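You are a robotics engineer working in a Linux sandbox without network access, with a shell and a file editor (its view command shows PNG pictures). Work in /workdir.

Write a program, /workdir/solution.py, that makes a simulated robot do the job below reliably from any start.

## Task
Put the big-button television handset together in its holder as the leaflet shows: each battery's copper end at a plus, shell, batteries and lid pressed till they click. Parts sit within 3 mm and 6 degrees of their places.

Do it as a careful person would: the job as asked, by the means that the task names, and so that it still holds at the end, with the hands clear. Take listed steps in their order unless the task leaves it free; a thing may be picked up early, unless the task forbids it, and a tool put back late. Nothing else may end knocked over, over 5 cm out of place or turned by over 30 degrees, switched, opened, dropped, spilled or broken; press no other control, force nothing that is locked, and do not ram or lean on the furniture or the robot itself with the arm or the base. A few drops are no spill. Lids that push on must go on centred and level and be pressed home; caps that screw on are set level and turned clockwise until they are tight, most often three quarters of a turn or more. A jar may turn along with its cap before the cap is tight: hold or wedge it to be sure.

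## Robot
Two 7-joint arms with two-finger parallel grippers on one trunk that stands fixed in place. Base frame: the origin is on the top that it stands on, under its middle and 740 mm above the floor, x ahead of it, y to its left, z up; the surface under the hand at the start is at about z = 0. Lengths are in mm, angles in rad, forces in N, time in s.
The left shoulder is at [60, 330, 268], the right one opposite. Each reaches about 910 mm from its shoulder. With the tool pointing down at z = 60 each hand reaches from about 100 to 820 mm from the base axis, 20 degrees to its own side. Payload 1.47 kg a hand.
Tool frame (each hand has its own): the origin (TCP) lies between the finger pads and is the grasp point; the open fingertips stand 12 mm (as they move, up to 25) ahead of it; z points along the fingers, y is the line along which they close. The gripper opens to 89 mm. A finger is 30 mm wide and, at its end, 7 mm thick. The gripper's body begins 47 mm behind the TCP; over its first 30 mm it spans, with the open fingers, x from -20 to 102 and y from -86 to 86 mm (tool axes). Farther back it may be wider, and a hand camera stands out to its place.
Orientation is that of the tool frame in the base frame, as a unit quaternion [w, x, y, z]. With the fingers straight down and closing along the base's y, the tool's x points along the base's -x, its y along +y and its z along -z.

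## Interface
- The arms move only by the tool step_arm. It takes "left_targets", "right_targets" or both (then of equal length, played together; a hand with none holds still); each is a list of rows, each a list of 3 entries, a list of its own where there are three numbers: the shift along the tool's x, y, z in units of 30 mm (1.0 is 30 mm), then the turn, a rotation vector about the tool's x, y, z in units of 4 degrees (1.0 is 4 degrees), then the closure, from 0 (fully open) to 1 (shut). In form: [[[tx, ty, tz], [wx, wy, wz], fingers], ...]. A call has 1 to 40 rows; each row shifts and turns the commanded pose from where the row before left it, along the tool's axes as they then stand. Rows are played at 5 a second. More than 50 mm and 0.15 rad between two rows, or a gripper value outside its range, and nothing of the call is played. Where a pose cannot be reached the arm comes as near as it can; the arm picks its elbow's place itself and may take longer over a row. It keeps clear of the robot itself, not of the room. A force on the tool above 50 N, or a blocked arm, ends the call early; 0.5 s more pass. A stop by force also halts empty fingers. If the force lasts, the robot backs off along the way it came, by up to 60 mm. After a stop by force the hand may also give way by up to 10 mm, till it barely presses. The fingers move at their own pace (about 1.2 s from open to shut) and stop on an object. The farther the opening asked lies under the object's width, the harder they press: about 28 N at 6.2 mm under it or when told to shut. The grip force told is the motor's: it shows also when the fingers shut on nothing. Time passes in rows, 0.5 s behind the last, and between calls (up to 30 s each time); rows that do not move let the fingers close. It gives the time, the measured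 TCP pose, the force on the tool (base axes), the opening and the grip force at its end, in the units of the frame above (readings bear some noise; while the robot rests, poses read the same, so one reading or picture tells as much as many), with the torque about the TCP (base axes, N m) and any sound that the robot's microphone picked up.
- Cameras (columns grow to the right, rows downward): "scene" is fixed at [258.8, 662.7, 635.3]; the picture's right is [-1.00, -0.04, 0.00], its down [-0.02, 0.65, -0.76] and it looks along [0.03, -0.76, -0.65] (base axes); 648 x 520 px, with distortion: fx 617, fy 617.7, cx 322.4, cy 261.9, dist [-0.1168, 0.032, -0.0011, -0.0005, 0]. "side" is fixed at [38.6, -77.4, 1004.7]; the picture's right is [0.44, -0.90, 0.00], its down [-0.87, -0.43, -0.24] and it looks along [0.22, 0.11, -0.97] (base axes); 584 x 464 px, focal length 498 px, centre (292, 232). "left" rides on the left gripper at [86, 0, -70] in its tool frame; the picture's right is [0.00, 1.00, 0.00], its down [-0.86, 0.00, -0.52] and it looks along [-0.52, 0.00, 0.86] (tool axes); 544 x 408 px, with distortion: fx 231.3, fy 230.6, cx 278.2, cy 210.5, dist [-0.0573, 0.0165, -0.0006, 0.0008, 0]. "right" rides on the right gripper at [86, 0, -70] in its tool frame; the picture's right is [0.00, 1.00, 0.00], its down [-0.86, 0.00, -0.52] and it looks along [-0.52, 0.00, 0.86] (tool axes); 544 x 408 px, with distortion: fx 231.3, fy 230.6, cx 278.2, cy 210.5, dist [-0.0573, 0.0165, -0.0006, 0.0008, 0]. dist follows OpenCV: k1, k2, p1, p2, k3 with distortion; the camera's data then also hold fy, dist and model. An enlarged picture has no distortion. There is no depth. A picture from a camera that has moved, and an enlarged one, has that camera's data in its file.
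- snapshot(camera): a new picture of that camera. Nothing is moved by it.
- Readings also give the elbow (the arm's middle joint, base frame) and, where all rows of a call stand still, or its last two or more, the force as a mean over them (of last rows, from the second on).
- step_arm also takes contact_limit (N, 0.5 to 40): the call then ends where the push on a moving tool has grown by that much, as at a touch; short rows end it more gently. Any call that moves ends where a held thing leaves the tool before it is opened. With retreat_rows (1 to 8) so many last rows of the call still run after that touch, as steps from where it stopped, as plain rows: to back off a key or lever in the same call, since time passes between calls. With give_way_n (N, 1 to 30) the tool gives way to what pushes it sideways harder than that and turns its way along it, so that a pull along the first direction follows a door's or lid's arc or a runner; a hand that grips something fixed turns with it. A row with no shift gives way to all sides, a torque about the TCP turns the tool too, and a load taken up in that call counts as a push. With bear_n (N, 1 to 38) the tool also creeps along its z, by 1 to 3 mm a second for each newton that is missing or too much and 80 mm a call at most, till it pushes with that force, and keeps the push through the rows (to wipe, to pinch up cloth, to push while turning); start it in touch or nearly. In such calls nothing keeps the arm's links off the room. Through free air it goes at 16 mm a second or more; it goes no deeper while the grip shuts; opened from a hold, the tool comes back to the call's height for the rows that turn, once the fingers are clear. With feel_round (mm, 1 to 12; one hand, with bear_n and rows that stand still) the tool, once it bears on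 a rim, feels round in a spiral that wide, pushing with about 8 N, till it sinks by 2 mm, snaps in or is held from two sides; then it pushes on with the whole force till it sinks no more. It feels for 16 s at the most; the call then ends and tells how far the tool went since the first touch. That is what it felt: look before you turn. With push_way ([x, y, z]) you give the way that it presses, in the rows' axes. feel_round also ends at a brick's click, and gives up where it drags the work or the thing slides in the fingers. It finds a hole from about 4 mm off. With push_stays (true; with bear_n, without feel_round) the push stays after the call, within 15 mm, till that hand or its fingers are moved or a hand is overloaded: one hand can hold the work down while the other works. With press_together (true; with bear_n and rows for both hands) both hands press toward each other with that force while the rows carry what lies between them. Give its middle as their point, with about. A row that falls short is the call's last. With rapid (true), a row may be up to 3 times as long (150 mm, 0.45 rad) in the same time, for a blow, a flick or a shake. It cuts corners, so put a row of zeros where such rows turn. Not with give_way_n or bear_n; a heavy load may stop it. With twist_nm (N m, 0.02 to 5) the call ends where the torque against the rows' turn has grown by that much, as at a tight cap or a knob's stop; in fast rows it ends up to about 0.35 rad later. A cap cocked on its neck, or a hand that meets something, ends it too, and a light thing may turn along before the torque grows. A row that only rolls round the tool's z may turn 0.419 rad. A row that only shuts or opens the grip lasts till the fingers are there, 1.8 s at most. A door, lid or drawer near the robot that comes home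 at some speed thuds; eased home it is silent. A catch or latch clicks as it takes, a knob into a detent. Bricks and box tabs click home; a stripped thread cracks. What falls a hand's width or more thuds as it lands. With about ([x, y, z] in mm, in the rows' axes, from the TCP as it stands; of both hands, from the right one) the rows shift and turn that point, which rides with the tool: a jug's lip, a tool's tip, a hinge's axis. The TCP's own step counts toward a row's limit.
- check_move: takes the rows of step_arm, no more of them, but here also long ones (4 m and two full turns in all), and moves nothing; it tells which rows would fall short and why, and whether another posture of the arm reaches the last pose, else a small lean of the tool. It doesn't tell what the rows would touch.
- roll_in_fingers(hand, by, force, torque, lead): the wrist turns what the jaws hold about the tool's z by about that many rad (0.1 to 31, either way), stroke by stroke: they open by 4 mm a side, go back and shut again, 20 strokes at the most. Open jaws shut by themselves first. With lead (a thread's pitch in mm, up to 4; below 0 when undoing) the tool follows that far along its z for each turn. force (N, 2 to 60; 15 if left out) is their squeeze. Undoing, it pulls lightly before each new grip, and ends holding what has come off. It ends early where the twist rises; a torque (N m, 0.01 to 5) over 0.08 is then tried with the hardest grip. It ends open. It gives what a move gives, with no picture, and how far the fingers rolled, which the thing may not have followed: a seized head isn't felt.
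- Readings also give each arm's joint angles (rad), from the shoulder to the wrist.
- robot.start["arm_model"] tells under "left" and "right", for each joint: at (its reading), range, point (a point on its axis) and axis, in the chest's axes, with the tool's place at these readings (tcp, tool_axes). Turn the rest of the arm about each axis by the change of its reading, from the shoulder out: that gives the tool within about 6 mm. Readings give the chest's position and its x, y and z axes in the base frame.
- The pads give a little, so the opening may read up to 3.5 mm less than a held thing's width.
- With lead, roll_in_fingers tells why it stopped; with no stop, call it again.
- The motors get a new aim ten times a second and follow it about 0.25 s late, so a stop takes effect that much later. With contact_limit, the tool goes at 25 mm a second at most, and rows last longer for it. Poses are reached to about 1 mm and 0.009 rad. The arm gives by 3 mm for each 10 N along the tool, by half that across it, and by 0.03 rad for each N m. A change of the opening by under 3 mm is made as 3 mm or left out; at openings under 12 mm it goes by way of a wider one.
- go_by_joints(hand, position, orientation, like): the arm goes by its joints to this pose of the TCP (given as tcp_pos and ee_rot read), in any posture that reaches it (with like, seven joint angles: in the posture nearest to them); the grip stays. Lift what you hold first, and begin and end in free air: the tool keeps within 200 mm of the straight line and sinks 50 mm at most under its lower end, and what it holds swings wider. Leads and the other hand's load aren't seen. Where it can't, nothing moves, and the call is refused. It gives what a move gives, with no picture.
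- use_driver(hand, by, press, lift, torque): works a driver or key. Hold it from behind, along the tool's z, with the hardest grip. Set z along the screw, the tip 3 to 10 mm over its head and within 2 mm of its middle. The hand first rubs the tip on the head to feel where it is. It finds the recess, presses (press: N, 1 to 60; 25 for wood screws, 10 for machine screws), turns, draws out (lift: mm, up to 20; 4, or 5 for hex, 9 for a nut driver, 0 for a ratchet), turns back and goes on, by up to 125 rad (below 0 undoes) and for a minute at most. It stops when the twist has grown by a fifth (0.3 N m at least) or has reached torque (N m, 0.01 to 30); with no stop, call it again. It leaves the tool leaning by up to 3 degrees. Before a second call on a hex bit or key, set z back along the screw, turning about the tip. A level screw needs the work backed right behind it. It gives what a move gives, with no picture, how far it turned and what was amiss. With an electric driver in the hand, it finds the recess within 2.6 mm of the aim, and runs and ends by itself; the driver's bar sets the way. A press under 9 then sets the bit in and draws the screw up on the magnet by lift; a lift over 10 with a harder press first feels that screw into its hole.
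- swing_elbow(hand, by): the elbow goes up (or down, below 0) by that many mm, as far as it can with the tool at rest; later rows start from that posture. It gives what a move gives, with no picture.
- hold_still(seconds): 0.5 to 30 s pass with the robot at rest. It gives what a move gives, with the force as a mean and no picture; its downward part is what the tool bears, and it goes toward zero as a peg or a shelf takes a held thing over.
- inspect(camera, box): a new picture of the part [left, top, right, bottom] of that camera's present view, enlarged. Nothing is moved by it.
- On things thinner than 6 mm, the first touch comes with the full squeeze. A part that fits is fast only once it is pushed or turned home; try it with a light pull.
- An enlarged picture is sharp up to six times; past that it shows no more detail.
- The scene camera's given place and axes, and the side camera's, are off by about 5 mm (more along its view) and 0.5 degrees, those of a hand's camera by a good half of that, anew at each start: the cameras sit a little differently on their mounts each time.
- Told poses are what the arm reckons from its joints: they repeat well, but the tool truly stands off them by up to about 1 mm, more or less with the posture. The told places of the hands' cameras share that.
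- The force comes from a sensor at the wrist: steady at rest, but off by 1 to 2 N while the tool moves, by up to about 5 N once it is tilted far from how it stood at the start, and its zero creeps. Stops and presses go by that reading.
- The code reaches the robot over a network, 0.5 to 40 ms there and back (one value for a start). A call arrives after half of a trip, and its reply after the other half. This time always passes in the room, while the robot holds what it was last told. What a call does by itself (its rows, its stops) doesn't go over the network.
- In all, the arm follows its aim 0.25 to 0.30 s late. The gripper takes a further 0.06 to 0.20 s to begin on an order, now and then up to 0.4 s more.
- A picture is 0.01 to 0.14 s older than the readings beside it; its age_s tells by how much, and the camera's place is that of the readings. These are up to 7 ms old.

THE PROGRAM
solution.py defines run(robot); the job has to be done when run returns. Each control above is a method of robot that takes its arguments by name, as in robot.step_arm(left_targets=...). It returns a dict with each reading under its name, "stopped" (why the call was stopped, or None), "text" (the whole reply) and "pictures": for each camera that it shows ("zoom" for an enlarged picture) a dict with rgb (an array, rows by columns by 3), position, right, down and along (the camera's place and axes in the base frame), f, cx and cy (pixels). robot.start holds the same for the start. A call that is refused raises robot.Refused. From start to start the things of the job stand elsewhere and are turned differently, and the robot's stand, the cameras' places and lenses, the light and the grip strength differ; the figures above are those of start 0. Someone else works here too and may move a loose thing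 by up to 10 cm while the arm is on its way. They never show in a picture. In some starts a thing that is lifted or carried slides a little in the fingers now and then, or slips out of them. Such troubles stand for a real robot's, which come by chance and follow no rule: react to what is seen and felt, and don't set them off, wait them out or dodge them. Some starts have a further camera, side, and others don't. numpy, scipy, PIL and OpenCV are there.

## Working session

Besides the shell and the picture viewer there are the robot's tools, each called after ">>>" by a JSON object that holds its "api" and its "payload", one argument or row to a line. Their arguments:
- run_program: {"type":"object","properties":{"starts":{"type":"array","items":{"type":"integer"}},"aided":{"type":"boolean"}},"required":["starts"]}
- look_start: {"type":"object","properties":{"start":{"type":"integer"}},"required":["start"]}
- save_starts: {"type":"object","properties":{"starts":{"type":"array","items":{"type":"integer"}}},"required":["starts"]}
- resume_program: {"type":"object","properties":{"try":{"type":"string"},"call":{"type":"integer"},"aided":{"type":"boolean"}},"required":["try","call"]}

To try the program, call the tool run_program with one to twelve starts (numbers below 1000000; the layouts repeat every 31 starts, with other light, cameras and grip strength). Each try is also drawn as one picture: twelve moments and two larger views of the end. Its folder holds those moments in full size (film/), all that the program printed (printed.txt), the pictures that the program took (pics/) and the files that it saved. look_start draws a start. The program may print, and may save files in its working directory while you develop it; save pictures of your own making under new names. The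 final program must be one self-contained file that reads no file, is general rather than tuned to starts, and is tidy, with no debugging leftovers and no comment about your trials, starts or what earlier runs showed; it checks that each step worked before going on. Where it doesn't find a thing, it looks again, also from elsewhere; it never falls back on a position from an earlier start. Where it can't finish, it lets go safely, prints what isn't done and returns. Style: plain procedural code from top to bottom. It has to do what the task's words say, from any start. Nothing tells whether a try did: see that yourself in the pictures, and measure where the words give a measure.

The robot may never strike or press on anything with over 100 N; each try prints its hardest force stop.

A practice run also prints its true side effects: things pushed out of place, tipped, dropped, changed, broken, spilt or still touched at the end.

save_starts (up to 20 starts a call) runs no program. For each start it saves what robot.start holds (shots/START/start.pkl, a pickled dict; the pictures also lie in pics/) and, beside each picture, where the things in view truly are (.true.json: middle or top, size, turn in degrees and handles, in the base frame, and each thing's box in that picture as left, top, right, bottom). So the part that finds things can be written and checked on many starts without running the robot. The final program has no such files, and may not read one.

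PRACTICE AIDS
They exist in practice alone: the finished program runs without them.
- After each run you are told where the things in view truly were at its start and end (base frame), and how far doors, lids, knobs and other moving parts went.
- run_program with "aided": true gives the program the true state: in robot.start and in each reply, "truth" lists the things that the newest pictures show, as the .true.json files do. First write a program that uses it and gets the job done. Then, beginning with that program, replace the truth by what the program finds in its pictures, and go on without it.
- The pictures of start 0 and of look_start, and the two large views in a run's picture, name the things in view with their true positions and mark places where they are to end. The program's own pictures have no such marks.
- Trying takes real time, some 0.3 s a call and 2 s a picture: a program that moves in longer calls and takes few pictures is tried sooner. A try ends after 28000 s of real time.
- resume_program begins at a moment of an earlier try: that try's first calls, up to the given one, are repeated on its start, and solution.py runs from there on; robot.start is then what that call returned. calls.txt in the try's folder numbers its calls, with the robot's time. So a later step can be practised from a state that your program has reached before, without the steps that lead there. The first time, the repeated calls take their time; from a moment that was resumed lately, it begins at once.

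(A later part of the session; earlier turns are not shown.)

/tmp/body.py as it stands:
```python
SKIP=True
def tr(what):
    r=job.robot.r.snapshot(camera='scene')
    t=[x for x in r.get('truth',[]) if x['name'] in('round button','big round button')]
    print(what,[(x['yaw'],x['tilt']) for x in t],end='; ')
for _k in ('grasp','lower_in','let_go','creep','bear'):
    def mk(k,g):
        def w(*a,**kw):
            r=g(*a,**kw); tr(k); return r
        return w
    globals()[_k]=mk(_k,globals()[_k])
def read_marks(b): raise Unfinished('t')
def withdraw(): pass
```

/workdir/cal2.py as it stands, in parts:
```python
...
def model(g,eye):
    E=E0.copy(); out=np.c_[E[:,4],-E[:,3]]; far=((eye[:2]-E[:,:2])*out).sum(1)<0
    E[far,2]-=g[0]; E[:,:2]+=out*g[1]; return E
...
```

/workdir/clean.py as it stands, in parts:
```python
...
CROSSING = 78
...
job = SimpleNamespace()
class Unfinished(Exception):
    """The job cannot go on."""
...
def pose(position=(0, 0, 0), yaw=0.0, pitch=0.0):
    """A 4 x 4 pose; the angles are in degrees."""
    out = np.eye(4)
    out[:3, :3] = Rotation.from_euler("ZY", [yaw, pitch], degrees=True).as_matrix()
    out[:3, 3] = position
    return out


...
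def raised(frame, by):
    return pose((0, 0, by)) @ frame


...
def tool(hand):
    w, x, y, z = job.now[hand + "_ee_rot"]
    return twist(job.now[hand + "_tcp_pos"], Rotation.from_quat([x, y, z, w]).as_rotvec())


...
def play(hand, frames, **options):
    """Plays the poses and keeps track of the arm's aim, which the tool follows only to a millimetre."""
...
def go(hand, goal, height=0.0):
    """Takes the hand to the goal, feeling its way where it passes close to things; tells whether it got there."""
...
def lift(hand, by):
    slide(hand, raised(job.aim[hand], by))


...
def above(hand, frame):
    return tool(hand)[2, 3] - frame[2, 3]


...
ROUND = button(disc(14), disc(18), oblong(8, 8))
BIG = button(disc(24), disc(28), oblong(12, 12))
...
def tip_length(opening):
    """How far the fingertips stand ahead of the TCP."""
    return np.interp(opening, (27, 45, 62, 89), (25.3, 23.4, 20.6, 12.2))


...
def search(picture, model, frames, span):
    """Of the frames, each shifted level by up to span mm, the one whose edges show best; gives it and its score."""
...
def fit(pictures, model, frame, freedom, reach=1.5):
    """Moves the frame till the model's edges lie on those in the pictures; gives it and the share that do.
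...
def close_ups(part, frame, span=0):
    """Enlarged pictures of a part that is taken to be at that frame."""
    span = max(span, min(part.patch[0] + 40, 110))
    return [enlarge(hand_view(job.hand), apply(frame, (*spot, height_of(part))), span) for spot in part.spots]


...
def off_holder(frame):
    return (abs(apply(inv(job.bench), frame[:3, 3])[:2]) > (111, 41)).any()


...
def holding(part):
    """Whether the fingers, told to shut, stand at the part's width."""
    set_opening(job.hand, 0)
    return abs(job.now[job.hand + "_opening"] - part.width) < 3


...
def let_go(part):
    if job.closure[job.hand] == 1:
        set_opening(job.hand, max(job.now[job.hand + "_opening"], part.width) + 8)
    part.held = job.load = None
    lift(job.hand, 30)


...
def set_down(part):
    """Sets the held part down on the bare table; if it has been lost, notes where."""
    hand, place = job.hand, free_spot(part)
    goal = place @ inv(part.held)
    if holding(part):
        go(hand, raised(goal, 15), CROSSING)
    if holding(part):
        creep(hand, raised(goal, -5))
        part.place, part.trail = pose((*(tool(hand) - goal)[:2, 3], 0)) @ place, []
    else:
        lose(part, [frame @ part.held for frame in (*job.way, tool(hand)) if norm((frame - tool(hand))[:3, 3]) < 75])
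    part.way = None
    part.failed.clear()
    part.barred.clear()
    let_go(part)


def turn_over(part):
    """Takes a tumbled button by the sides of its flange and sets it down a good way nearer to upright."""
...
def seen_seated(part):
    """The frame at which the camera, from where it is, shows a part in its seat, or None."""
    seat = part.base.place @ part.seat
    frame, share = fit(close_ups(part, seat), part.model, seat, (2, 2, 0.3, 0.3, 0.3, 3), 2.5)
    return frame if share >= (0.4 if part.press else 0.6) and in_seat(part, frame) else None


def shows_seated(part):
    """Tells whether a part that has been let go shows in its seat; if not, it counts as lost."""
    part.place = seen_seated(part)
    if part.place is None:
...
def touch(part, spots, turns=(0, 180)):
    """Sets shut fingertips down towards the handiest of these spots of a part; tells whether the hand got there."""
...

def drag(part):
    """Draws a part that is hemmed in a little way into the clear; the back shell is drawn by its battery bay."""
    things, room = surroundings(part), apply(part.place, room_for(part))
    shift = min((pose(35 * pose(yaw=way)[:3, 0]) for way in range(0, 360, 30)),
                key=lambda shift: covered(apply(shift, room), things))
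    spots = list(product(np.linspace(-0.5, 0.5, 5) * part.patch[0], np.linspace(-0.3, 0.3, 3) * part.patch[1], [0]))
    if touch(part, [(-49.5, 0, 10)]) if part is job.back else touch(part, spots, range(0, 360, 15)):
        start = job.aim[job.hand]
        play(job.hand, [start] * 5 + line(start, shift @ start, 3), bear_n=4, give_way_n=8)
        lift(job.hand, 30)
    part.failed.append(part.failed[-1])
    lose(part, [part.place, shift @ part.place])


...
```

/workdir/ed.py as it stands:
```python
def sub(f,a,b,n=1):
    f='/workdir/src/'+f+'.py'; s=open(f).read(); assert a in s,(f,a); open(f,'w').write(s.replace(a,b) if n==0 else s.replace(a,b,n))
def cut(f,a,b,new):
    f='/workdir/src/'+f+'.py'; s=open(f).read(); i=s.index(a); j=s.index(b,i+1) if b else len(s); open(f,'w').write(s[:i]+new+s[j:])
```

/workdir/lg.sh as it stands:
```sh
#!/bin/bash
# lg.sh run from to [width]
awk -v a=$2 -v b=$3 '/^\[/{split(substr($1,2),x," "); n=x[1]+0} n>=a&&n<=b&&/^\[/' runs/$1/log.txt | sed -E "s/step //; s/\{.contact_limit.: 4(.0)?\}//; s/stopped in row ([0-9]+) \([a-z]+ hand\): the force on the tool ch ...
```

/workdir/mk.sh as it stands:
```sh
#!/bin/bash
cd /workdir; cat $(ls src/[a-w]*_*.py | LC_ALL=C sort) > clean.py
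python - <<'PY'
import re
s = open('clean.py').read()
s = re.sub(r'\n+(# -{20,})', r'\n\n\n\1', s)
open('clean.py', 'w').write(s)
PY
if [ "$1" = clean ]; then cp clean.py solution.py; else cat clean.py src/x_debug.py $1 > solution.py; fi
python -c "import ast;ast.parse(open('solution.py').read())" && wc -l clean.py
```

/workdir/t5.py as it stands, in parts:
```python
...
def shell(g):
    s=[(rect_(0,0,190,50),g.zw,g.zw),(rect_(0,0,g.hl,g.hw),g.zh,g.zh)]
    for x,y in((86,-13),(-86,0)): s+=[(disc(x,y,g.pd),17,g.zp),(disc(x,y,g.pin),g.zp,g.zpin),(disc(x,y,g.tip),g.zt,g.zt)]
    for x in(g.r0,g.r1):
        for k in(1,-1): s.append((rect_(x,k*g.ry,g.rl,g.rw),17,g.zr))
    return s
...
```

```bash
cd /workdir; cp -r src src_086; python - <<'EOF'
from ed import *
sub('g_work','''    seat = part.base.place @ part.seat
    frame, share = fit(close_ups(part, seat), part.model, seat, (2, 2, 0.3, 0.3, 0.3, 3), 2.5)
''','''    seat = part.base.place @ part.seat
    pictures, freedom = close_ups(part, seat), (2, 2, 0.3, 0.3, 0.3, 3)
    frame, share = fit(pictures, part.model, seat, freedom, 2.5)
    if part.model is BIG or part.model is ROUND:
        # Only its square stem shows how a round button is turned.
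        frame, _ = search(pictures[0], part.model[2:3], [frame @ pose(yaw=turn) for turn in range(-44, 46, 2)], 0.5)
        frame, share = fit(pictures, part.model, frame, freedom, 2.5)
''')
EOF
./mk.sh; awk 'length>120' clean.py
```

```text
1341 clean.py
```

>>> {"api": "run_program", "payload": {
  "starts": [208,186,217,218]
}}

```text
start 208: the program ran to its end; ended at 343 s after 276 calls; force stops 0; side effects: none; picture: runs/089_start208/film.png
truly, at the start (base frame, mm): round button middle [573.0, -196.0, 8.0], turned 111.0 degrees; rocker button middle [402.0, -174.0, 8.0], turned 77.0 degrees; rocker button middle [472.0, -197.0, 8.0], turned 162.0 degrees; big round button middle [449.0, -286.0, 8.0], turned 46.0 degrees; square button middle [525.0, -154.0, 8.0], turned -2.0 degrees; square button middle [373.0, -340.0, 8.0], turned -51.0 degrees; square button middle [367.0, -221.0, 8.0], turned -139.0 degrees; square button middle [544.0, -232.0, 8.0], turned 42.0 degrees; circuit board middle [668.0, -300.0, 17.0], turned -48.0 degrees; handset back shell middle [459.0, -531.0, 10.0], turned -36.0 degrees; copper-ended battery middle [613.0, -609.0, 13.0], turned -50.0 degrees; copper-ended battery middle [687.0, -620.0, 5.0], turned 41.0 degrees; battery lid middle [697.0, -538.0, 18.0], turned -50.0 degrees; handset front shell middle [598.0, -378.0, 24.0], turned -45.0 degrees; handset leaflet middle [763.0, -170.0, 133.0], turned -44.0 degrees; battery rest middle [658.0, -570.0, 9.0], turned -50.0 degrees
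truly, at the end (base frame, mm): round button middle [658.0, -422.0, 19.0], turned 133.0 degrees; rocker button middle [618.0, -415.0, 19.0], turned -45.0 degrees; rocker button middle [635.0, -398.0, 19.0], turned 135.0 degrees; big round button middle [599.0, -380.0, 19.0], turned 45.0 degrees; square button middle [586.0, -349.0, 19.0], turned -45.0 degrees; square button middle [568.0, -366.0, 19.0], turned -43.0 degrees; square button middle [566.0, -329.0, 19.0], turned -135.0 degrees; square button middle [548.0, -346.0, 19.0], turned 45.0 degrees; circuit board middle [598.0, -379.0, 32.0], turned -45.0 degrees; handset back shell middle [598.0, -379.0, 33.0], turned -45.0 degrees; copper-ended battery middle [568.0, -339.0, 37.0], turned 136.0 degrees; copper-ended battery middle [558.0, -349.0, 37.0], turned -45.0 degrees; battery lid middle [563.0, -344.0, 43.0], turned -45.0 degrees
The handset is put together.

start 186: the program ran to its end; ended at 480 s after 370 calls; force stops 0; side effects: none; picture: runs/089_start186/film.png
truly, at the start (base frame, mm): round button middle [478.0, 65.0, 8.0], turned 172.0 degrees; rocker button middle [356.0, 202.0, 8.0], turned -58.0 degrees; rocker button middle [412.0, 118.0, 8.0], turned 179.0 degrees; big round button middle [332.0, 151.0, 8.0], turned -110.0 degrees; square button middle [454.0, 213.0, 8.0], turned 127.0 degrees; square button middle [253.0, 35.0, 8.0], turned 92.0 degrees; square button middle [239.0, 149.0, 8.0], turned -70.0 degrees; square button middle [251.0, 0.0, 8.0], turned -167.0 degrees; circuit board middle [461.0, -56.0, 17.0], turned -89.0 degrees; handset back shell middle [168.0, -37.0, 10.0], turned -109.0 degrees; copper-ended battery middle [199.0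, -187.0, 5.0], turned -44.0 degrees; copper-ended battery middle [237.0, -294.0, 5.0], turned 53.0 degrees; battery lid middle [411.0, -214.0, 18.0], turned -91.0 degrees; handset leaflet middle [614.0, 5.0, 133.0], turned -94.0 degrees; handset front shell middle [355.0, -40.0, 24.0], turned -90.0 degrees; battery rest middle [361.0, -213.0, 9.0], turned -91.0 degrees
truly, at the end (base frame, mm): round button middle [367.0, -113.0, 19.0], turned 179.0 degrees; rocker button middle [368.0, -81.0, 19.0], turned -90.0 degrees; rocker button middle [343.0, -80.0, 19.0], turned 90.0 degrees; big round button middle [356.0, -42.0, 19.0], turned -90.0 degrees; square button middle [368.0, -11.0, 19.0], turned 90.0 degrees; square button middle [343.0, -11.0, 19.0], turned 90.0 degrees; square button middle [368.0, 17.0, 19.0], turned -90.0 degrees; square button middle [343.0, 17.0, 19.0], turned 179.0 degrees; circuit board middle [356.0, -40.0, 32.0], turned -90.0 degrees; handset back shell middle [356.0, -40.0, 33.0], turned -90.0 degrees; copper-ended battery middle [348.0, 8.0, 37.0], turned -90.0 degrees; copper-ended battery middle [362.0, 9.0, 37.0], turned 90.0 degrees; battery lid middle [355.0, 9.0, 43.0], turned -90.0 degrees; network plug middle [410.0, -523.0, 7.0], turned -90.0 degrees; video lead middle [294.0, -405.0, 3.0]
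56 go held thing l; 60 down big; 62 show big; 84 down big; 306 go held thing l; 310 down second battery; 312 show second battery; 330 down second battery; The handset is put together.

start 217: the program ran to its end; ended at 412 s after 323 calls; force stops 0; side effects: none; picture: runs/089_start217/film.png
truly, at the start (base frame, mm): round button middle [478.0, 65.0, 8.0], turned 172.0 degrees; rocker button middle [356.0, 202.0, 8.0], turned -58.0 degrees; rocker button middle [412.0, 117.0, 8.0], turned 179.0 degrees; big round button middle [332.0, 151.0, 8.0], turned -110.0 degrees; square button middle [454.0, 213.0, 8.0], turned 127.0 degrees; square button middle [253.0, 35.0, 8.0], turned 92.0 degrees; square button middle [239.0, 148.0, 8.0], turned -70.0 degrees; square button middle [251.0, 0.0, 8.0], turned -167.0 degrees; circuit board middle [461.0, -56.0, 17.0], turned -89.0 degrees; handset back shell middle [168.0, -37.0, 10.0], turned -109.0 degrees; copper-ended battery middle [198.0, -187.0, 5.0], turned -44.0 degrees; copper-ended battery middle [236.0, -294.0, 5.0], turned 53.0 degrees; battery lid middle [411.0, -214.0, 18.0], turned -91.0 degrees; handset leaflet middle [614.0, 5.0, 133.0], turned -94.0 degrees; handset front shell middle [355.0, -40.0, 24.0], turned -90.0 degrees; battery rest middle [361.0, -213.0, 9.0], turned -91.0 degrees
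truly, at the end (base frame, mm): round button middle [367.0, -113.0, 19.0], turned -179.0 degrees; rocker button middle [368.0, -80.0, 19.0], turned -90.0 degrees; rocker button middle [343.0, -80.0, 19.0], turned 90.0 degrees; big round button middle [356.0, -42.0, 19.0], turned -89.0 degrees; square button middle [368.0, -10.0, 19.0], turned 90.0 degrees; square button middle [343.0, -11.0, 19.0], turned 90.0 degrees; square button middle [368.0, 18.0, 19.0], turned -89.0 degrees; square button middle [343.0, 17.0, 19.0], turned -180.0 degrees; circuit board middle [355.0, -40.0, 32.0], turned -90.0 degrees; handset back shell middle [355.0, -41.0, 33.0], turned -90.0 degrees; copper-ended battery middle [362.0, 8.0, 37.0], turned 90.0 degrees; copper-ended battery middle [348.0, 8.0, 37.0], turned -90.0 degrees; battery lid middle [355.0, 8.0, 43.0], turned -90.0 degrees; network plug middle [410.0, -523.0, 7.0], turned -90.0 degrees; video lead middle [293.0, -405.0, 3.0]
253 down first battery; The handset is put together.

start 218: the program ran to its end; ended at 450 s after 344 calls; force stops 0; side effects: none; picture: runs/089_start218/film.png
truly, at the start (base frame, mm): round button middle [410.0, 248.0, 8.0], turned -117.0 degrees; rocker button middle [245.0, 257.0, 8.0], turned -148.0 degrees; rocker button middle [300.0, 310.0, 8.0], turned 121.0 degrees; big round button middle [244.0, 161.0, 8.0], turned -111.0 degrees; square button middle [464.0, 381.0, 8.0], turned 116.0 degrees; square button middle [359.0, 202.0, 8.0], turned -145.0 degrees; square button middle [472.0, 194.0, 8.0], turned 67.0 degrees; square button middle [423.0, 163.0, 8.0], turned -39.0 degrees; circuit board middle [452.0, 35.0, 17.0], turned -90.0 degrees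; handset back shell middle [127.0, 144.0, 10.0], turned -77.0 degrees; copper-ended battery middle [311.0, -144.0, 13.0], turned -106.0 degrees; copper-ended battery middle [266.0, -57.0, 5.0], turned 157.0 degrees; battery lid middle [416.0, -174.0, 18.0], turned -106.0 degrees; handset leaflet middle [610.0, 55.0, 133.0], turned -90.0 degrees; handset front shell middle [355.0, 60.0, 24.0], turned -90.0 degrees; router middle [574.0, -238.0, 80.0], turned -90.0 degrees
truly, at the end (base frame, mm): round button middle [367.0, -12.0, 19.0], turned -92.0 degrees; rocker button middle [343.0, 21.0, 19.0], turned 90.0 degrees; rocker button middle [368.0, 21.0, 19.0], turned 90.0 degrees; big round button middle [355.0, 59.0, 19.0], turned -90.0 degrees; square button middle [368.0, 91.0, 19.0], turned 90.0 degrees; square button middle [343.0, 91.0, 19.0], turned 179.0 degrees; square button middle [368.0, 119.0, 19.0], turned 90.0 degrees; square button middle [343.0, 119.0, 19.0], turned -90.0 degrees; circuit board middle [356.0, 61.0, 32.0], turned -90.0 degrees; handset back shell middle [355.0, 61.0, 33.0], turned -90.0 degrees; copper-ended battery middle [363.0, 110.0, 37.0], turned 90.0 degrees; copper-ended battery middle [348.0, 110.0, 37.0], turned -91.0 degrees; battery lid middle [356.0, 110.0, 43.0], turned -90.0 degrees
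200 sits circuit board; 206 down circuit board; 239 go held thing l; 243 down back shell; 246 show back shell; The handset is put together.
344 go ;
```

View /workdir/runs/089_start186/film.png

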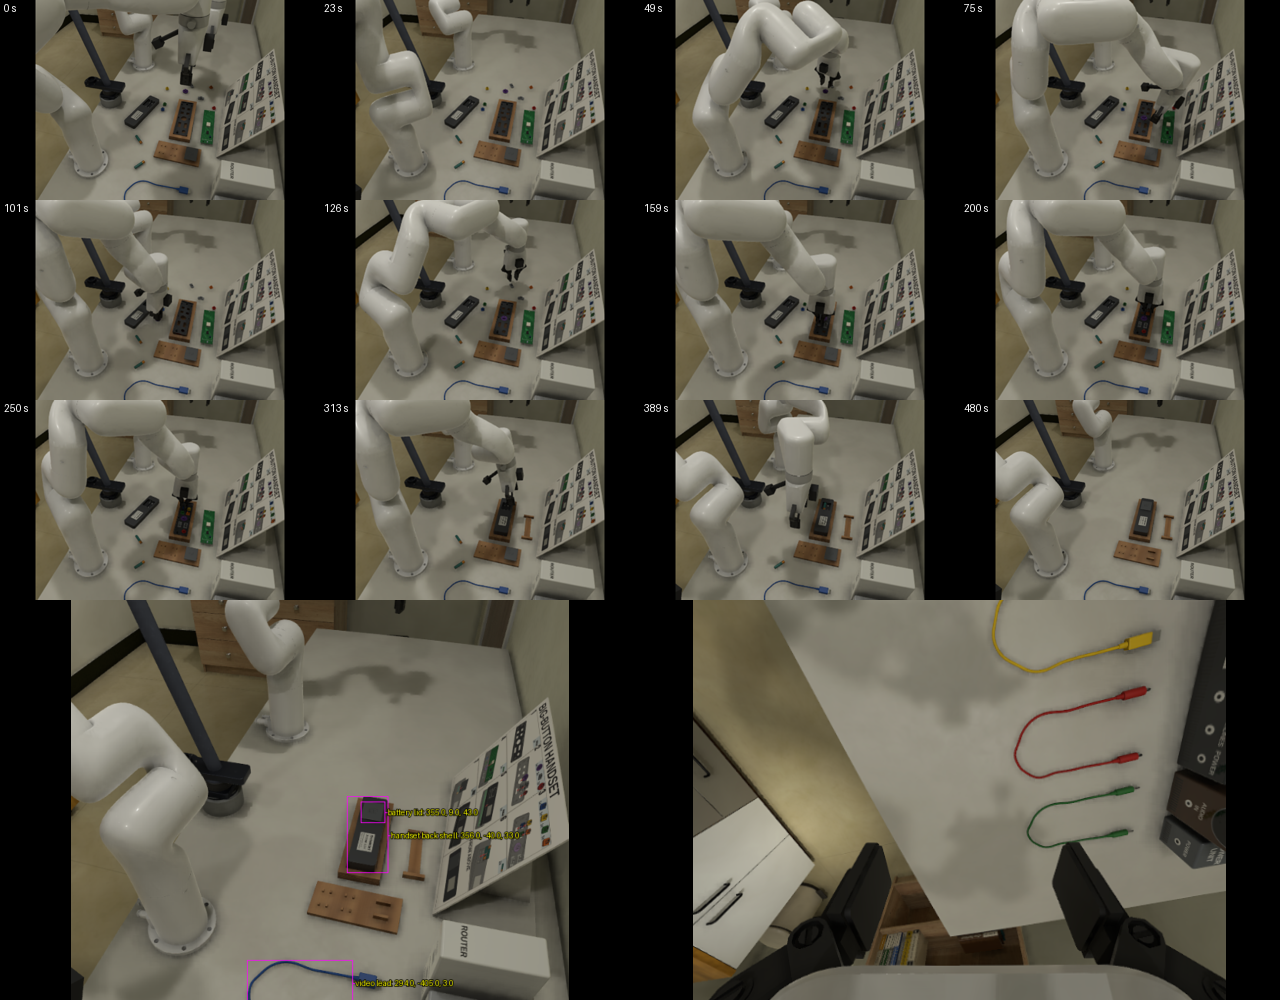

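```bash
cd /workdir; ./lg.sh 089_start186 54 100 200 | grep -v "slid \|set_opening" | head -50; ./lg.sh 089_start218 340 350 250
```

```text
[55 55s] swin r straighten/go/put_in 0 (-191.02,-23.16,34.80 y-19.93 t-0.2,0.1) F [0. 0.2 0.6] o 11.5 J1.0,0.5,0.0 {'hand': 'right', 'by': 300} 
[56 58s] r go/put_in 13 (3.37,0.19,56.60 y0.18 t0.0,-0.2) F [0.3 0.3 0.2] o 0.0 J0.8,0.1,0.0 stopped in row 13 (right hand): the held thing left the tool 
[56 58s] GO FAILED right (2.70,0.00,56.66 y-0.00 t-0.0,-0.0) at (3.37,0.19,56.60 y0.18 t0.0,-0.2) [ 0.76 0.12 0.01 2.46 0. 0.56 -0.8 ]
[60 63s] r slide/lift/let_go 4 (3.77,-0.11,86.60 y0.18 t0.0,-0.2) F [0.3 0.1 0.1] o 19.9 J0.8,0.0,0.0 
[61 64s] r go/hover 2 (2.27,-0.31,80.70 y0.18 t0.0,-0.2) F [-0.3 0.2 0. ] o 35.9 J0.8,0.1,0.0 
[62 64s] fit#35 seen_seated BIG 0.44 (3.00,-0.18,10.98 y-91.18 t0.0,-0.0) d (0.18,1.00,-0.02 y-1.18 t0.0,-0.0)
[62 64s] fit#36 seen_seated BIG 0.54 (3.60,-0.14,11.02 y-104.09 t0.0,-0.0) d (-0.01,0.10,0.04 y-0.91 t-0.0,-0.0)
[62 64s] !!!! FAILED shows_seated big button
[64 68s] r go/look_down 16 (-31.02,-26.52,164.50 y89.90 t-14.9,0.0) F [0.6 0.3 0.1] o 88.8 J0.9,-0.2,0.1 
[66 68s] fit#37 identify* BIG 0.81 (4.24,0.10,14.82 y-14.74 t15.4,2.6) d (8.44,-0.77,14.72 y78.69 t15.4,2.6)
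[67 68s] fit#38 identify ROCKER 0.87 (-157.22,57.61,0.11 y-91.05 t-0.0,0.0) d (-2.63,-1.06,0.01 y-0.87 t-0.0,0.0)
[68 68s] fit#39 identify ROUND 0.85 (-104.42,123.53,0.10 y-98.15 t0.0,0.0) d (-2.33,-1.50,0.00 y-4.71 t0.0,0.0)
[69 68s] fit#40 identify SQUARE 0.88 (-252.65,99.50,0.10 y-142.65 t-0.0,-0.0) d (5.04,-0.43,0.00 y80.54 t-0.0,-0.0)
[70 68s] fit#41 identify BOARD 0.92 (15.96,105.93,12.06 y1.22 t0.0,0.0) d (-0.43,-5.80,-0.04 y-179.95 t0.0,0.0)
[71 68s] fit#42 identify LID 0.87 (174.76,57.51,17.93 y178.81 t-0.0,-0.0) d (-4.01,-5.14,0.03 y-0.49 t-0.0,-0.0)
[73 75s] r go/look_down 8 (17.05,57.60,85.10 y75.27 t15.0,0.2) F [-0.5 0. -0.2] o 88.8 J0.7,0.3,-0.1 
[74 75s] fit#43 identify* BIG 0.87 (3.76,-0.58,14.67 y-14.79 t15.0,1.2) d (-0.30,-0.78,-0.03 y0.34 t-0.4,-1.4)
[75 75s] ==== plan big button right 90 (0, 0, 0) TRAIL (3.76,-0.58,14.67 y-14.79 t15.0,1.2)
[76 80s] r go/hover 4 (-5.13,0.69,103.60 y74.69 t-1.1,-15.0) F [-0.2 0.3 0.2] o 31.9 J0.9,0.2,-0.0 
[77 84s] r creep/grasp 18 (-4.23,1.89,46.30 y74.82 t-0.9,-14.9) F [-0.3 0.6 0.9] o 26.0 J0.9,0.3,-0.1 
[80 89s] r go/set_down 10 (20.60,-109.70,46.60 y75.31 t0.0,-0.0) F [0.2 0.1 0.2] o 11.5 J1.0,-0.1,-0.0 
[82 92s] r creep/set_down 11 (20.30,-109.40,33.10 y75.31 t0.0,-0.0) F [-0.4 -0.2 0.9] o 11.5 J1.0,-0.0,-0.0 TOUCH 9
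[84 95s] r slide/lift/let_go 4 (20.20,-109.30,63.10 y75.31 t0.0,-0.0) F [-0.2 0.2 0.3] o 20.4 J1.0,-0.1,-0.0 
[85 95s] ==== plan big button right 90 (0, 0, 0) (20.09,-110.21,0.00 y-14.79 t0.0,0.0)
[86 96s] r go/hover 4 (19.90,-110.80,69.80 y75.31 t0.0,-0.0) F [0.1 0.2 0.2] o 31.5 J1.0,-0.2,-0.0 
[87 96s] fit#44 locate BIG 0.91 (20.35,-110.40,0.11 y-15.13 t0.0,0.0) d (0.31,-0.12,0.11 y-0.34 t0.0,0.0)
[88 100s] r creep/grasp 13 (21.30,-109.60,35.00 y74.84 t-0.0,0.0) F [0.1 0.1 0.2] o 25.6 J1.0,-0.0,-0.0 
[90 103s] r go/put_in 9 (1.47,1.99,57.40 y90.02 t-0.6,0.0) F [0.8 0.6 2.2] o 11.5 J0.9,0.1,-0.1 
[91 103s] fit#45 sits_well BIG 0.73 (1.64,1.91,22.51 y0.02 t-0.0,0.6) d (0.17,0.59,-0.00 y0.00 t-0.0,0.0)
[92 103s] fit#46 measure_base shell 0.19 (-0.19,0.29,0.00 y-0.38 t-0.0,0.0) d (-0.19,0.29,0.00 y-0.38 t-0.0,0.0)
[92 103s] fit#47 measure_base shell 0.17 (-0.11,0.69,-0.00 y-0.08 t-0.0,-0.0) d (-0.11,0.19,-0.00 y-0.08 t-0.0,-0.0)
[93 105s] r creep/lower_in 5 (2.17,0.69,57.50 y90.02 t-0.2,0.1) F [0.5 0.4 1. ] o 11.5 J0.9,0.1,-0.1 TOUCH 2
[94 106s] r bear/lower_in 5 (1.67,1.09,57.30 y90.02 t-0.3,0.2) F [0.4 1.3 3.5] o 11.5 J0.9,0.1,-0.1 {'bear_n': 6} 
[95 107s] r slide/lift/lower_in 2 (2.87,0.29,60.20 y90.02 t0.1,0.1) F [ 0. -0.1 0.1] o 11.5 J0.9,0.1,-0.1 
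[96 108s] r creep/lower_in 6 (0.77,1.49,57.40 y90.02 t0.0,-0.5) F [0.1 0.3 0.9] o 11.5 J0.9,0.1,-0.1 TOUCH 3
[97 110s] r bear/lower_in 5 (0.27,1.39,57.20 y90.02 t-0.2,-0.2) F [-0.1 -1. 6.1] o 11.5 J0.9,0.1,-0.1 {'bear_n': 6} 
[98 111s] r slide/lift/lower_in 2 (1.07,0.69,59.10 y90.02 t-0.2,-0.2) F [0.1 0.1 0.1] o 11.5 J0.9,0.1,-0.1 
[99 112s] r creep/lower_in 6 (2.37,1.49,57.20 y89.90 t-0.2,-0.2) F [0. 0.2 0.2] o 11.5 J0.9,0.1,-0.1 TOUCH 3
[100 114s] r bear/lower_in 5 (1.87,2.39,55.20 y90.02 t-0.0,-0.1) F [-1.1 0. 5.6] o 11.5 J0.9,0.1,-0.1 {'bear_n': 6} 
[340 437s] r creep/touch/press_home 15 (-49.58,2.26,72.79 y0.08 t0.1,-0.2) F [-0.1 0.4 0.6] o 0.0 J0.7,0.4,0.2 TOUCH 14
[341 439s] r bear/press_home 8 (-49.68,2.26,71.29 y0.08 t0.1,-0.2) F [-3.4 -4.1 12.9] o 0.0 J0.7,0.4,0.2 {'bear_n': 12} {'heard': 'snap'}
[342 440s] r slide/lift/press_home 4 (-49.18,2.46,94.59 y0.08 t0.1,-0.2) F [-0.1 0.3 -0.2] o 0.0 J0.7,0.4,0.3 
[343 449s] r go/park 40 (745.01,-204.82,300.19 y0.08 t0.2,-0.3) F [ 0.3 0.2 -0.5] o 0.0 J0.3,-1.2,-0.9 
[344 450s] r go/park 3 (745.21,-204.72,299.99 y-15.36 t-0.0,0.0) F [-0.1 0.4 -0.1] o 0.0 J0.3,-1.1,-0.9 
[344 450s] GO FAILED right (747.01,-199.06,299.99 y-15.09 t-0.0,0.0) at (745.21,-204.72,299.99 y-15.36 t-0.0,0.0) [ 0.29 -1.13 -0.95 2.12 -0.86 1.8 -1.81]
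```

```bash
cd /workdir; ./lg.sh 089_start186 76 84 200; ./lg.sh 089_start186 100 125 200 | grep -v "slid \|set_opening" | head -50; python - <<'EOF'
import cv2,numpy as np
ims=[cv2.imread(f'/workdir/runs/089_start186/fit{n:03d}.jpg') for n in (36,43,45,46)]
a=np.hstack(ims[:2]); b=np.hstack([ims[2],ims[3]]); w=max(a.shape[1],b.shape[1])
pad=lambda x:np.pad(x,((0,0),(0,w-x.shape[1]),(0,0)))
cv2.imwrite('/workdir/v/x.jpg',np.vstack([pad(a),pad(b)]))
EOF
```

```text
[76 80s] r go/hover 4 (-5.13,0.69,103.60 y74.69 t-1.1,-15.0) F [-0.2 0.3 0.2] o 31.9 J0.9,0.2,-0.0 
[77 84s] r creep/grasp 18 (-4.23,1.89,46.30 y74.82 t-0.9,-14.9) F [-0.3 0.6 0.9] o 26.0 J0.9,0.3,-0.1 
[78 85s] r set_opening/holding/gras 1 (-4.43,1.39,46.10 y74.69 t-1.1,-15.0) F [1. 0. 2.9] o 11.5 J0.9,0.3,-0.1 
[79 87s] r set_opening/holding/set_ 1 (-4.43,1.39,46.10 y74.69 t-1.1,-15.0) F [0.9 0.1 2.9] o 11.5 J0.9,0.3,-0.1 
[80 89s] r go/set_down 10 (20.60,-109.70,46.60 y75.31 t0.0,-0.0) F [0.2 0.1 0.2] o 11.5 J1.0,-0.1,-0.0 
[81 90s] r set_opening/holding/set_ 1 (20.60,-109.60,46.80 y75.31 t0.0,-0.0) F [0. 0.1 0.2] o 11.5 J1.0,-0.1,-0.0 
[82 92s] r creep/set_down 11 (20.30,-109.40,33.10 y75.31 t0.0,-0.0) F [-0.4 -0.2 0.9] o 11.5 J1.0,-0.0,-0.0 TOUCH 9
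[83 93s] r set_opening/let_go/set_d 1 (20.30,-109.40,33.00 y75.31 t0.0,-0.0) F [0. 0.1 0.4] o 20.4 J1.0,-0.0,-0.0 
[84 95s] r slide/lift/let_go 4 (20.20,-109.30,63.10 y75.31 t0.0,-0.0) F [-0.2 0.2 0.3] o 20.4 J1.0,-0.1,-0.0 
[100 114s] r bear/lower_in 5 (1.87,2.39,55.20 y90.02 t-0.0,-0.1) F [-1.1 0. 5.6] o 11.5 J0.9,0.1,-0.1 {'bear_n': 6} 
[101 115s] r slide/lift/lower_in 2 (2.97,1.49,57.20 y90.02 t0.1,-0.1) F [0.2 0.3 0.1] o 11.5 J0.9,0.1,-0.1 
[102 116s] r creep/lower_in 5 (0.97,0.99,54.50 y90.02 t-0.0,-0.1) F [ 0.3 0. -0.1] o 11.5 J0.9,0.1,-0.1 TOUCH 3
[103 117s] r bear/lower_in 5 (0.67,1.29,45.60 y90.02 t0.1,-0.2) F [-2.2 -2.2 7.4] o 11.5 J0.9,0.2,-0.1 {'bear_n': 6} 
[104 118s] r slide/lift/lower_in 2 (0.77,1.19,45.60 y90.02 t0.1,-0.1) F [ 0. -0.3 0.4] o 11.5 J0.9,0.2,-0.1 
[105 119s] r slide/lift/lower_in 2 (0.77,1.29,49.50 y90.02 t-0.0,-0.1) F [-0.1 -0.1 0. ] o 11.5 J0.9,0.1,-0.1 
[107 122s] r slide/lift/let_go 4 (1.77,0.39,79.70 y90.02 t-0.0,-0.1) F [ 0.2 0.2 -0.1] o 20.4 J0.9,0.1,-0.1 
[108 123s] r go/hover 2 (1.87,-0.51,80.50 y90.02 t-0.0,-0.1) F [0. 0.1 0. ] o 35.7 J0.9,0.1,-0.1 
[109 123s] fit#48 seen_seated BIG 0.95 (1.07,0.76,11.02 y-0.46 t0.1,0.1) d (-0.93,0.76,0.02 y-0.46 t0.1,0.1)
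[109 123s] fit#49 seen_seated BIG 0.95 (1.08,0.76,11.03 y-0.51 t0.1,0.1) d (0.01,0.07,0.00 y-0.05 t0.0,0.0)
[110 123s] ==== plan first rocker right 180 (0, 0, 0) (-240.91,0.53,0.09 y-148.12 t-0.0,-0.0)
[111 126s] r go/hover 10 (-241.23,1.32,71.20 y31.86 t0.2,-0.1) F [0.1 0. 0.1] o 27.5 J1.1,0.6,-0.1 
[112 126s] fit#50 locate ROCKER 0.87 (-241.87,0.66,0.13 y-148.21 t-0.0,0.0) d (0.74,-0.62,0.03 y-0.09 t-0.0,0.0)
[113 129s] r creep/grasp 14 (-241.93,1.12,35.10 y31.45 t0.0,0.3) F [0. 0.1 0. ] o 21.6 J1.1,0.7,-0.1 
[115 134s] r go/put_in 16 (40.37,12.90,57.00 y0.18 t-0.2,-0.0) F [0.2 0. 0. ] o 8.0 J1.0,0.1,-0.3 
[116 134s] fit#51 sits_well ROCKER 0.64 (40.50,13.11,22.03 y-179.84 t-0.2,-0.0) d (-0.22,-0.21,0.01 y-0.01 t-0.0,-0.0)
[117 134s] fit#52 measure_base shell 0.68 (-0.50,0.69,-0.00 y-0.02 t-0.0,0.0) d (-0.50,0.69,-0.00 y-0.02 t-0.0,0.0)
[117 134s] fit#53 measure_base shell 0.68 (-0.50,0.70,-0.00 y-0.02 t-0.0,0.0) d (0.00,0.20,-0.00 y-0.02 t-0.0,0.0)
[118 136s] r creep/lower_in 5 (38.77,13.80,51.00 y0.18 t-0.2,-0.0) F [-0.2 0. 0.3] o 8.0 J1.0,0.1,-0.3 TOUCH 5
[119 138s] r bear/lower_in 5 (38.77,14.00,50.80 y0.34 t-0.1,-0.1) F [-1.8 -1.7 5.4] o 7.6 J1.0,0.1,-0.3 {'bear_n': 6} 
[120 139s] r slide/lift/lower_in 2 (38.87,13.80,53.30 y0.18 t-0.2,-0.0) F [0.1 0.2 0. ] o 7.6 J1.0,0.1,-0.3 
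[121 140s] r creep/lower_in 5 (39.07,12.90,50.80 y0.18 t-0.2,-0.0) F [0. 0.2 0.2] o 7.6 J1.0,0.1,-0.3 TOUCH 5
[122 142s] r bear/lower_in 5 (39.27,13.40,45.40 y0.18 t0.0,-0.2) F [-1.9 -2.2 7.1] o 7.6 J1.0,0.1,-0.3 {'bear_n': 6} 
[123 143s] r slide/lift/lower_in 2 (39.07,13.10,46.30 y0.18 t-0.2,-0.0) F [0.2 0. 0.1] o 7.6 J1.0,0.1,-0.3 
[124 144s] r slide/lift/lower_in 2 (39.17,13.80,49.40 y0.18 t-0.2,-0.0) F [0.3 0. 0.2] o 7.6 J1.0,0.1,-0.3 
```

View /workdir/v/x.jpg

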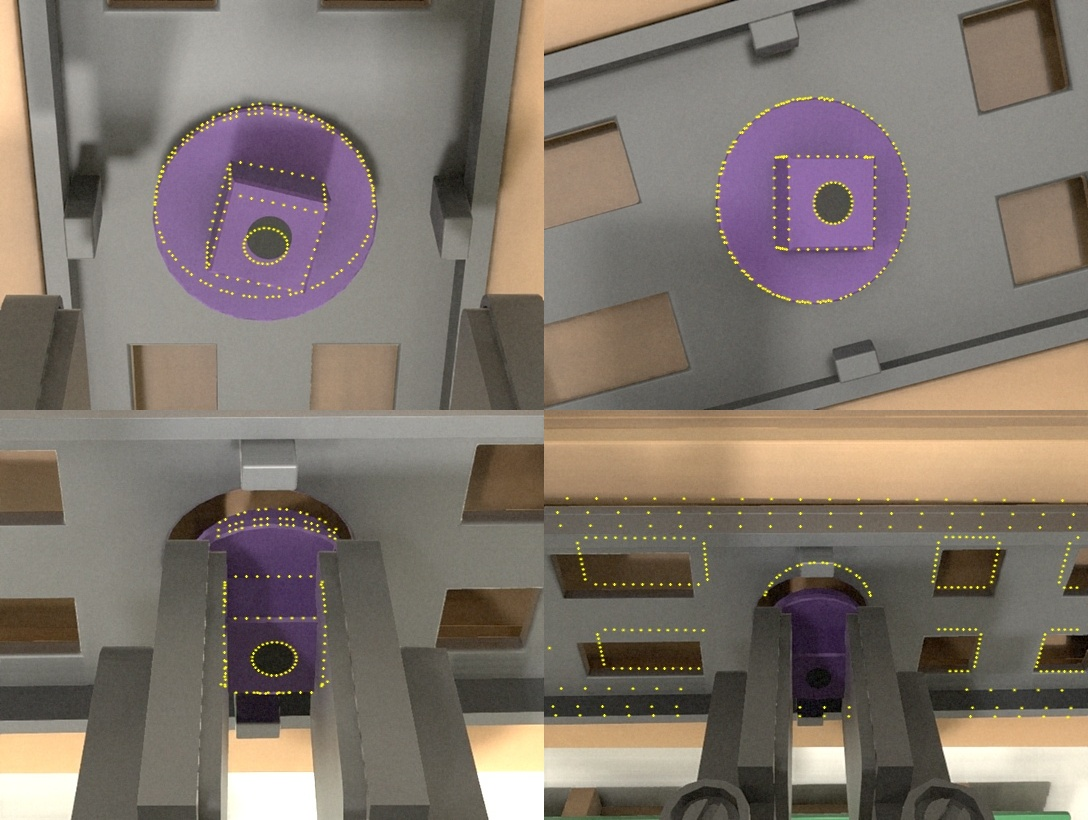

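```bash
cd /workdir; cat > solution.py <<'EOF'
def run(robot):
    robot.hold_still(seconds=0.5)
EOF
cat rs.py; cat drop.py | head -60
```

```text
"""rs.py RUN CALL [body.py]: build a solution that resumes from a saved state"""
import sys,base64,subprocess,glob
run,call=sys.argv[1],int(sys.argv[2])
S=base64.b64encode(open(max(f for f in glob.glob(f"runs/{run}/state*.pkl") if int(f[-8:-4])<=call),"rb").read()).decode()
body=open(sys.argv[3]).read() if len(sys.argv)>3 else ''
open('/tmp/extra.py','w').write(f'''
import base64
def begin(robot):
    load_state(robot,pickle.loads(base64.b64decode("{S}")))
    _calls[0]={call}; job.now.setdefault('time_s',0); call("hold_still",seconds=0.5)
def find_holder(): pass
def calibrate_hands(): pass
_as0=assemble
def assemble(part):
    if not part.seated: _as0(part)
_cb=check_buttons; _rm=read_marks
def check_buttons(b):
    if not job.parts[8].seated and not SKIP: _cb(b)
def read_marks(b):
    if not SKIP or not READ: _rm(b)
SKIP=False; READ=False
'''+body)
subprocess.run(['./mk.sh','/tmp/extra.py'])

import random
_drop={}; _play=play; _assemble=assemble
def play(hand,frames,**o):
    if _drop and job.closure[hand]==1 and frames is getattr(job,'way',None) and sys._getframe(3).f_code.co_name=='put_in':
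        part,d=_drop.pop('it')
        dense=[frames[0]]
        for f in frames[1:]: dense+=line(dense[-1],f,4)
        i=next(k for k,f in enumerate(dense) if norm((f-dense[-1])[:2,3])<=d and f[2,3]>=min(CROSSING,dense[-1][2,3])-1)
        a=path(hand,[f for f in (raised(job.aim[hand],CROSSING-job.aim[hand][2,3]),dense[i])]); b=line(dense[i],dense[min(i+10,len(dense)-1)],24)[:2]
        fr=a+b; rows=rows_through(hand,fr)
        while len(rows)>38: call('step_arm',**{hand+'_targets':rows[:10]}); rows=rows[10:]
        for r in rows[-len(b)-1:]: r[2]=1-(part.width+12)/89
        call('step_arm',**{hand+'_targets':rows}); job.aim[hand]=tool(hand); set_opening(hand,0)
        log('#### DROP',part.name,d,fb(dense[i]@part.held)); print('|',part.name[:3]+part.name.split()[1][:3],_calls[0],end=': ')
        return {'stopped':'dropped'}
    return _play(hand,frames,**o)
def assemble(part):
    rng=random.Random(int(abs(job.bench[0,3]*1e5))+len(part.name)*7+[p.name for p in job.parts].index(part.name))
    if part.name in DROPS: _drop['it']=(part,rng.uniform(*DROPS[part.name]))
    _assemble(part)
DROPS={n:(15,90) for n in('first rocker','second rocker','big button','orange button','green button','yellow button','blue button','circuit board','back shell','first battery','second battery','battery lid')}
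DROPS['round button']=(20,200)
QUIET=True
```

>>> {"api": "resume_program", "payload": {
  "try": "089_start186",
  "call": 79
}}

```text
start 186: the program ran to its end; ended at 88 s after 1 calls; force stops 0; side effects: rc select is still touched; picture: runs/090_start186/film.png
truly, at the start (base frame, mm): round button middle [478.0, 65.0, 8.0], turned 172.0 degrees; rocker button middle [356.0, 202.0, 8.0], turned -58.0 degrees; rocker button middle [412.0, 118.0, 8.0], turned 179.0 degrees; big round button middle [332.0, 151.0, 8.0], turned -110.0 degrees; square button middle [454.0, 213.0, 8.0], turned 127.0 degrees; square button middle [253.0, 35.0, 8.0], turned 92.0 degrees; square button middle [239.0, 149.0, 8.0], turned -70.0 degrees; square button middle [251.0, 0.0, 8.0], turned -167.0 degrees; circuit board middle [461.0, -56.0, 17.0], turned -89.0 degrees; handset back shell middle [168.0, -37.0, 10.0], turned -109.0 degrees; copper-ended battery middle [199.0, -187.0, 5.0], turned -44.0 degrees; copper-ended battery middle [237.0, -294.0, 5.0], turned 53.0 degrees; battery lid middle [411.0, -214.0, 18.0], turned -91.0 degrees; handset leaflet middle [614.0, 5.0, 133.0], turned -94.0 degrees; handset front shell middle [355.0, -40.0, 24.0], turned -90.0 degrees; battery rest middle [361.0, -213.0, 9.0], turned -91.0 degrees
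truly, at the end (base frame, mm): round button middle [478.0, 65.0, 8.0], turned 172.0 degrees; rocker button middle [356.0, 202.0, 8.0], turned -58.0 degrees; rocker button middle [412.0, 118.0, 8.0], turned 179.0 degrees; big round button middle [354.0, -42.0, 22.0], turned -105.0 degrees; square button middle [454.0, 213.0, 8.0], turned 127.0 degrees; square button middle [253.0, 35.0, 8.0], turned 92.0 degrees; square button middle [239.0, 149.0, 8.0], turned -70.0 degrees; square button middle [251.0, 0.0, 8.0], turned -167.0 degrees; circuit board middle [461.0, -56.0, 17.0], turned -89.0 degrees; handset back shell middle [168.0, -37.0, 10.0], turned -109.0 degrees; copper-ended battery middle [199.0, -187.0, 5.0], turned -44.0 degrees; copper-ended battery middle [237.0, -294.0, 5.0], turned 53.0 degrees; battery lid middle [411.0, -214.0, 18.0], turned -91.0 degrees; handset front shell middle [354.0, -40.0, 23.0], turned -90.0 degrees; ribbed rest middle [461.0, -56.0, 6.0], turned -89.0 degrees; battery rest middle [361.0, -213.0, 9.0], turned -91.0 degrees
```

>>> {"api": "resume_program", "payload": {
  "try": "089_start186",
  "call": 80
}}

```text
start 186: the program ran to its end; ended at 90 s after 1 calls; force stops 0; side effects: rc select is still touched; picture: runs/091_start186/film.png
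truly, at the start (base frame, mm): round button middle [478.0, 65.0, 8.0], turned 172.0 degrees; rocker button middle [356.0, 202.0, 8.0], turned -58.0 degrees; rocker button middle [412.0, 118.0, 8.0], turned 179.0 degrees; big round button middle [332.0, 151.0, 8.0], turned -110.0 degrees; square button middle [454.0, 213.0, 8.0], turned 127.0 degrees; square button middle [253.0, 35.0, 8.0], turned 92.0 degrees; square button middle [239.0, 149.0, 8.0], turned -70.0 degrees; square button middle [251.0, 0.0, 8.0], turned -167.0 degrees; circuit board middle [461.0, -56.0, 17.0], turned -89.0 degrees; handset back shell middle [168.0, -37.0, 10.0], turned -109.0 degrees; copper-ended battery middle [199.0, -187.0, 5.0], turned -44.0 degrees; copper-ended battery middle [237.0, -294.0, 5.0], turned 53.0 degrees; battery lid middle [411.0, -214.0, 18.0], turned -91.0 degrees; handset leaflet middle [614.0, 5.0, 133.0], turned -94.0 degrees; handset front shell middle [355.0, -40.0, 24.0], turned -90.0 degrees; battery rest middle [361.0, -213.0, 9.0], turned -91.0 degrees
truly, at the end (base frame, mm): round button middle [478.0, 65.0, 8.0], turned 172.0 degrees; rocker button middle [356.0, 202.0, 8.0], turned -58.0 degrees; rocker button middle [412.0, 118.0, 8.0], turned 179.0 degrees; big round button middle [245.0, -61.0, 22.0], turned -105.0 degrees; square button middle [454.0, 213.0, 8.0], turned 127.0 degrees; square button middle [253.0, 35.0, 8.0], turned 92.0 degrees; square button middle [239.0, 149.0, 8.0], turned -70.0 degrees; square button middle [251.0, 0.0, 8.0], turned -167.0 degrees; circuit board middle [461.0, -56.0, 17.0], turned -89.0 degrees; handset back shell middle [168.0, -37.0, 10.0], turned -109.0 degrees; copper-ended battery middle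 [199.0, -187.0, 5.0], turned -44.0 degrees; copper-ended battery middle [237.0, -294.0, 5.0], turned 53.0 degrees; battery lid middle [411.0, -214.0, 18.0], turned -91.0 degrees; handset front shell middle [353.0, -42.0, 30.0], turned -91.0 degrees; battery rest middle [361.0, -213.0, 9.0], turned -91.0 degrees; video plug middle [408.0, -353.0, 6.0], turned -90.0 degrees
```

```bash
cd /workdir; python - <<'EOF'
from ed import *
sub('g_work','''def drag(part):''','''def settle_shell():
    """Presses on the middle of the handset, stirring if need be, till it is down in its holder."""
    hand, middle = job.hand, [part for part in job.parts if part.seated and abs(part.seat[0, 3]) < 3]
    top = max([17] + [part.seat[2, 3] + solid.top for part in middle for solid in part.model])
    if touch(job.shell, [(2, 0, top - 2)]):
        for radius in (0, 1.5, 2.5, 4):
            ring = [pose(radius * pose(yaw=way)[:3, 0]) @ job.aim[hand] for way in range(0, 360, 30)]
            play(hand, ring + [job.aim[hand]], bear_n=6)
            if above(hand, job.shell.place) < top + tip_length(0) + 1.7:
                break
        lift(hand, 30)


def drag(part):''')
sub('g_work','''    goal = place @ inv(part.held)
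    if holding(part):
        go(hand, raised(goal, 15), CROSSING)''','''    goal, drawn_out = place @ inv(part.held), not off_holder(tool(hand) @ part.held)
    if holding(part):
        go(hand, raised(goal, 15), CROSSING)''')
sub('g_work','''    part.barred.clear()
    let_go(part)
''','''    part.barred.clear()
    let_go(part)
    if drawn_out and part.place is not None:
        settle_shell()
''')
sub('g_work','''"""Sets the held part down on the bare table; if it has been lost, notes where."""''','''"""Sets the held part down on the bare table, or notes where it was lost. Drawing it out may lift the shell."""''')
EOF
ls runs/089_start186/state*; cat > /tmp/stop.py <<'EOF'
_as1=assemble
def assemble(part):
    if part.name=='first rocker': raise Unfinished('test')
    _as1(part)
def withdraw(): pass
EOF
python rs.py 089_start186 74 /tmp/stop.py
```

```text
runs/089_start186/state0049.pkl
runs/089_start186/state0074.pkl
runs/089_start186/state0084.pkl
runs/089_start186/state0109.pkl
runs/089_start186/state0128.pkl
runs/089_start186/state0144.pkl
runs/089_start186/state0157.pkl
runs/089_start186/state0172.pkl
runs/089_start186/state0191.pkl
runs/089_start186/state0204.pkl
runs/089_start186/state0227.pkl
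runs/089_start186/state0245.pkl
runs/089_start186/state0273.pkl
runs/089_start186/state0297.pkl
runs/089_start186/state0319.pkl
runs/089_start186/state0330.pkl
runs/089_start186/state0350.pkl
1356 clean.py
```

>>> {"api": "resume_program", "payload": {
  "try": "089_start186",
  "call": 74
}}

```text
start 186: the program ran to its end; ended at 119 s after 29 calls; force stops 0; side effects: none; picture: runs/092_start186/film.png
truly, at the start (base frame, mm): round button middle [478.0, 65.0, 8.0], turned 172.0 degrees; rocker button middle [356.0, 202.0, 8.0], turned -58.0 degrees; rocker button middle [412.0, 118.0, 8.0], turned 179.0 degrees; big round button middle [332.0, 151.0, 8.0], turned -110.0 degrees; square button middle [454.0, 213.0, 8.0], turned 127.0 degrees; square button middle [253.0, 35.0, 8.0], turned 92.0 degrees; square button middle [239.0, 149.0, 8.0], turned -70.0 degrees; square button middle [251.0, 0.0, 8.0], turned -167.0 degrees; circuit board middle [461.0, -56.0, 17.0], turned -89.0 degrees; handset back shell middle [168.0, -37.0, 10.0], turned -109.0 degrees; copper-ended battery middle [199.0, -187.0, 5.0], turned -44.0 degrees; copper-ended battery middle [237.0, -294.0, 5.0], turned 53.0 degrees; battery lid middle [411.0, -214.0, 18.0], turned -91.0 degrees; handset leaflet middle [614.0, 5.0, 133.0], turned -94.0 degrees; handset front shell middle [355.0, -40.0, 24.0], turned -90.0 degrees; battery rest middle [361.0, -213.0, 9.0], turned -91.0 degrees
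truly, at the end (base frame, mm): round button middle [478.0, 65.0, 8.0], turned 172.0 degrees; rocker button middle [356.0, 202.0, 8.0], turned -58.0 degrees; rocker button middle [412.0, 118.0, 8.0], turned 179.0 degrees; big round button middle [355.0, -42.0, 19.0], turned -90.0 degrees; square button middle [454.0, 213.0, 8.0], turned 127.0 degrees; square button middle [253.0, 35.0, 8.0], turned 92.0 degrees; square button middle [239.0, 149.0, 8.0], turned -70.0 degrees; square button middle [251.0, 0.0, 8.0], turned -167.0 degrees; circuit board middle [461.0, -56.0, 17.0], turned -89.0 degrees; handset back shell middle [168.0, -37.0, 10.0], turned -109.0 degrees; copper-ended battery middle [199.0, -187.0, 5.0], turned -44.0 degrees; copper-ended battery middle [237.0, -294.0, 5.0], turned 53.0 degrees; battery lid middle [411.0, -214.0, 18.0], turned -91.0 degrees; handset front shell middle [355.0, -40.0, 24.0], turned -90.0 degrees; ribbed rest middle [461.0, -56.0, 6.0], turned -89.0 degrees; battery rest middle [361.0, -213.0, 9.0], turned -91.0 degrees
90 down big; Stopped: test. Not fitted: first rocker, second rocker, round button, orange button, green button, yellow button, blue button, circuit board, back shell, first battery, second battery, battery lid
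```

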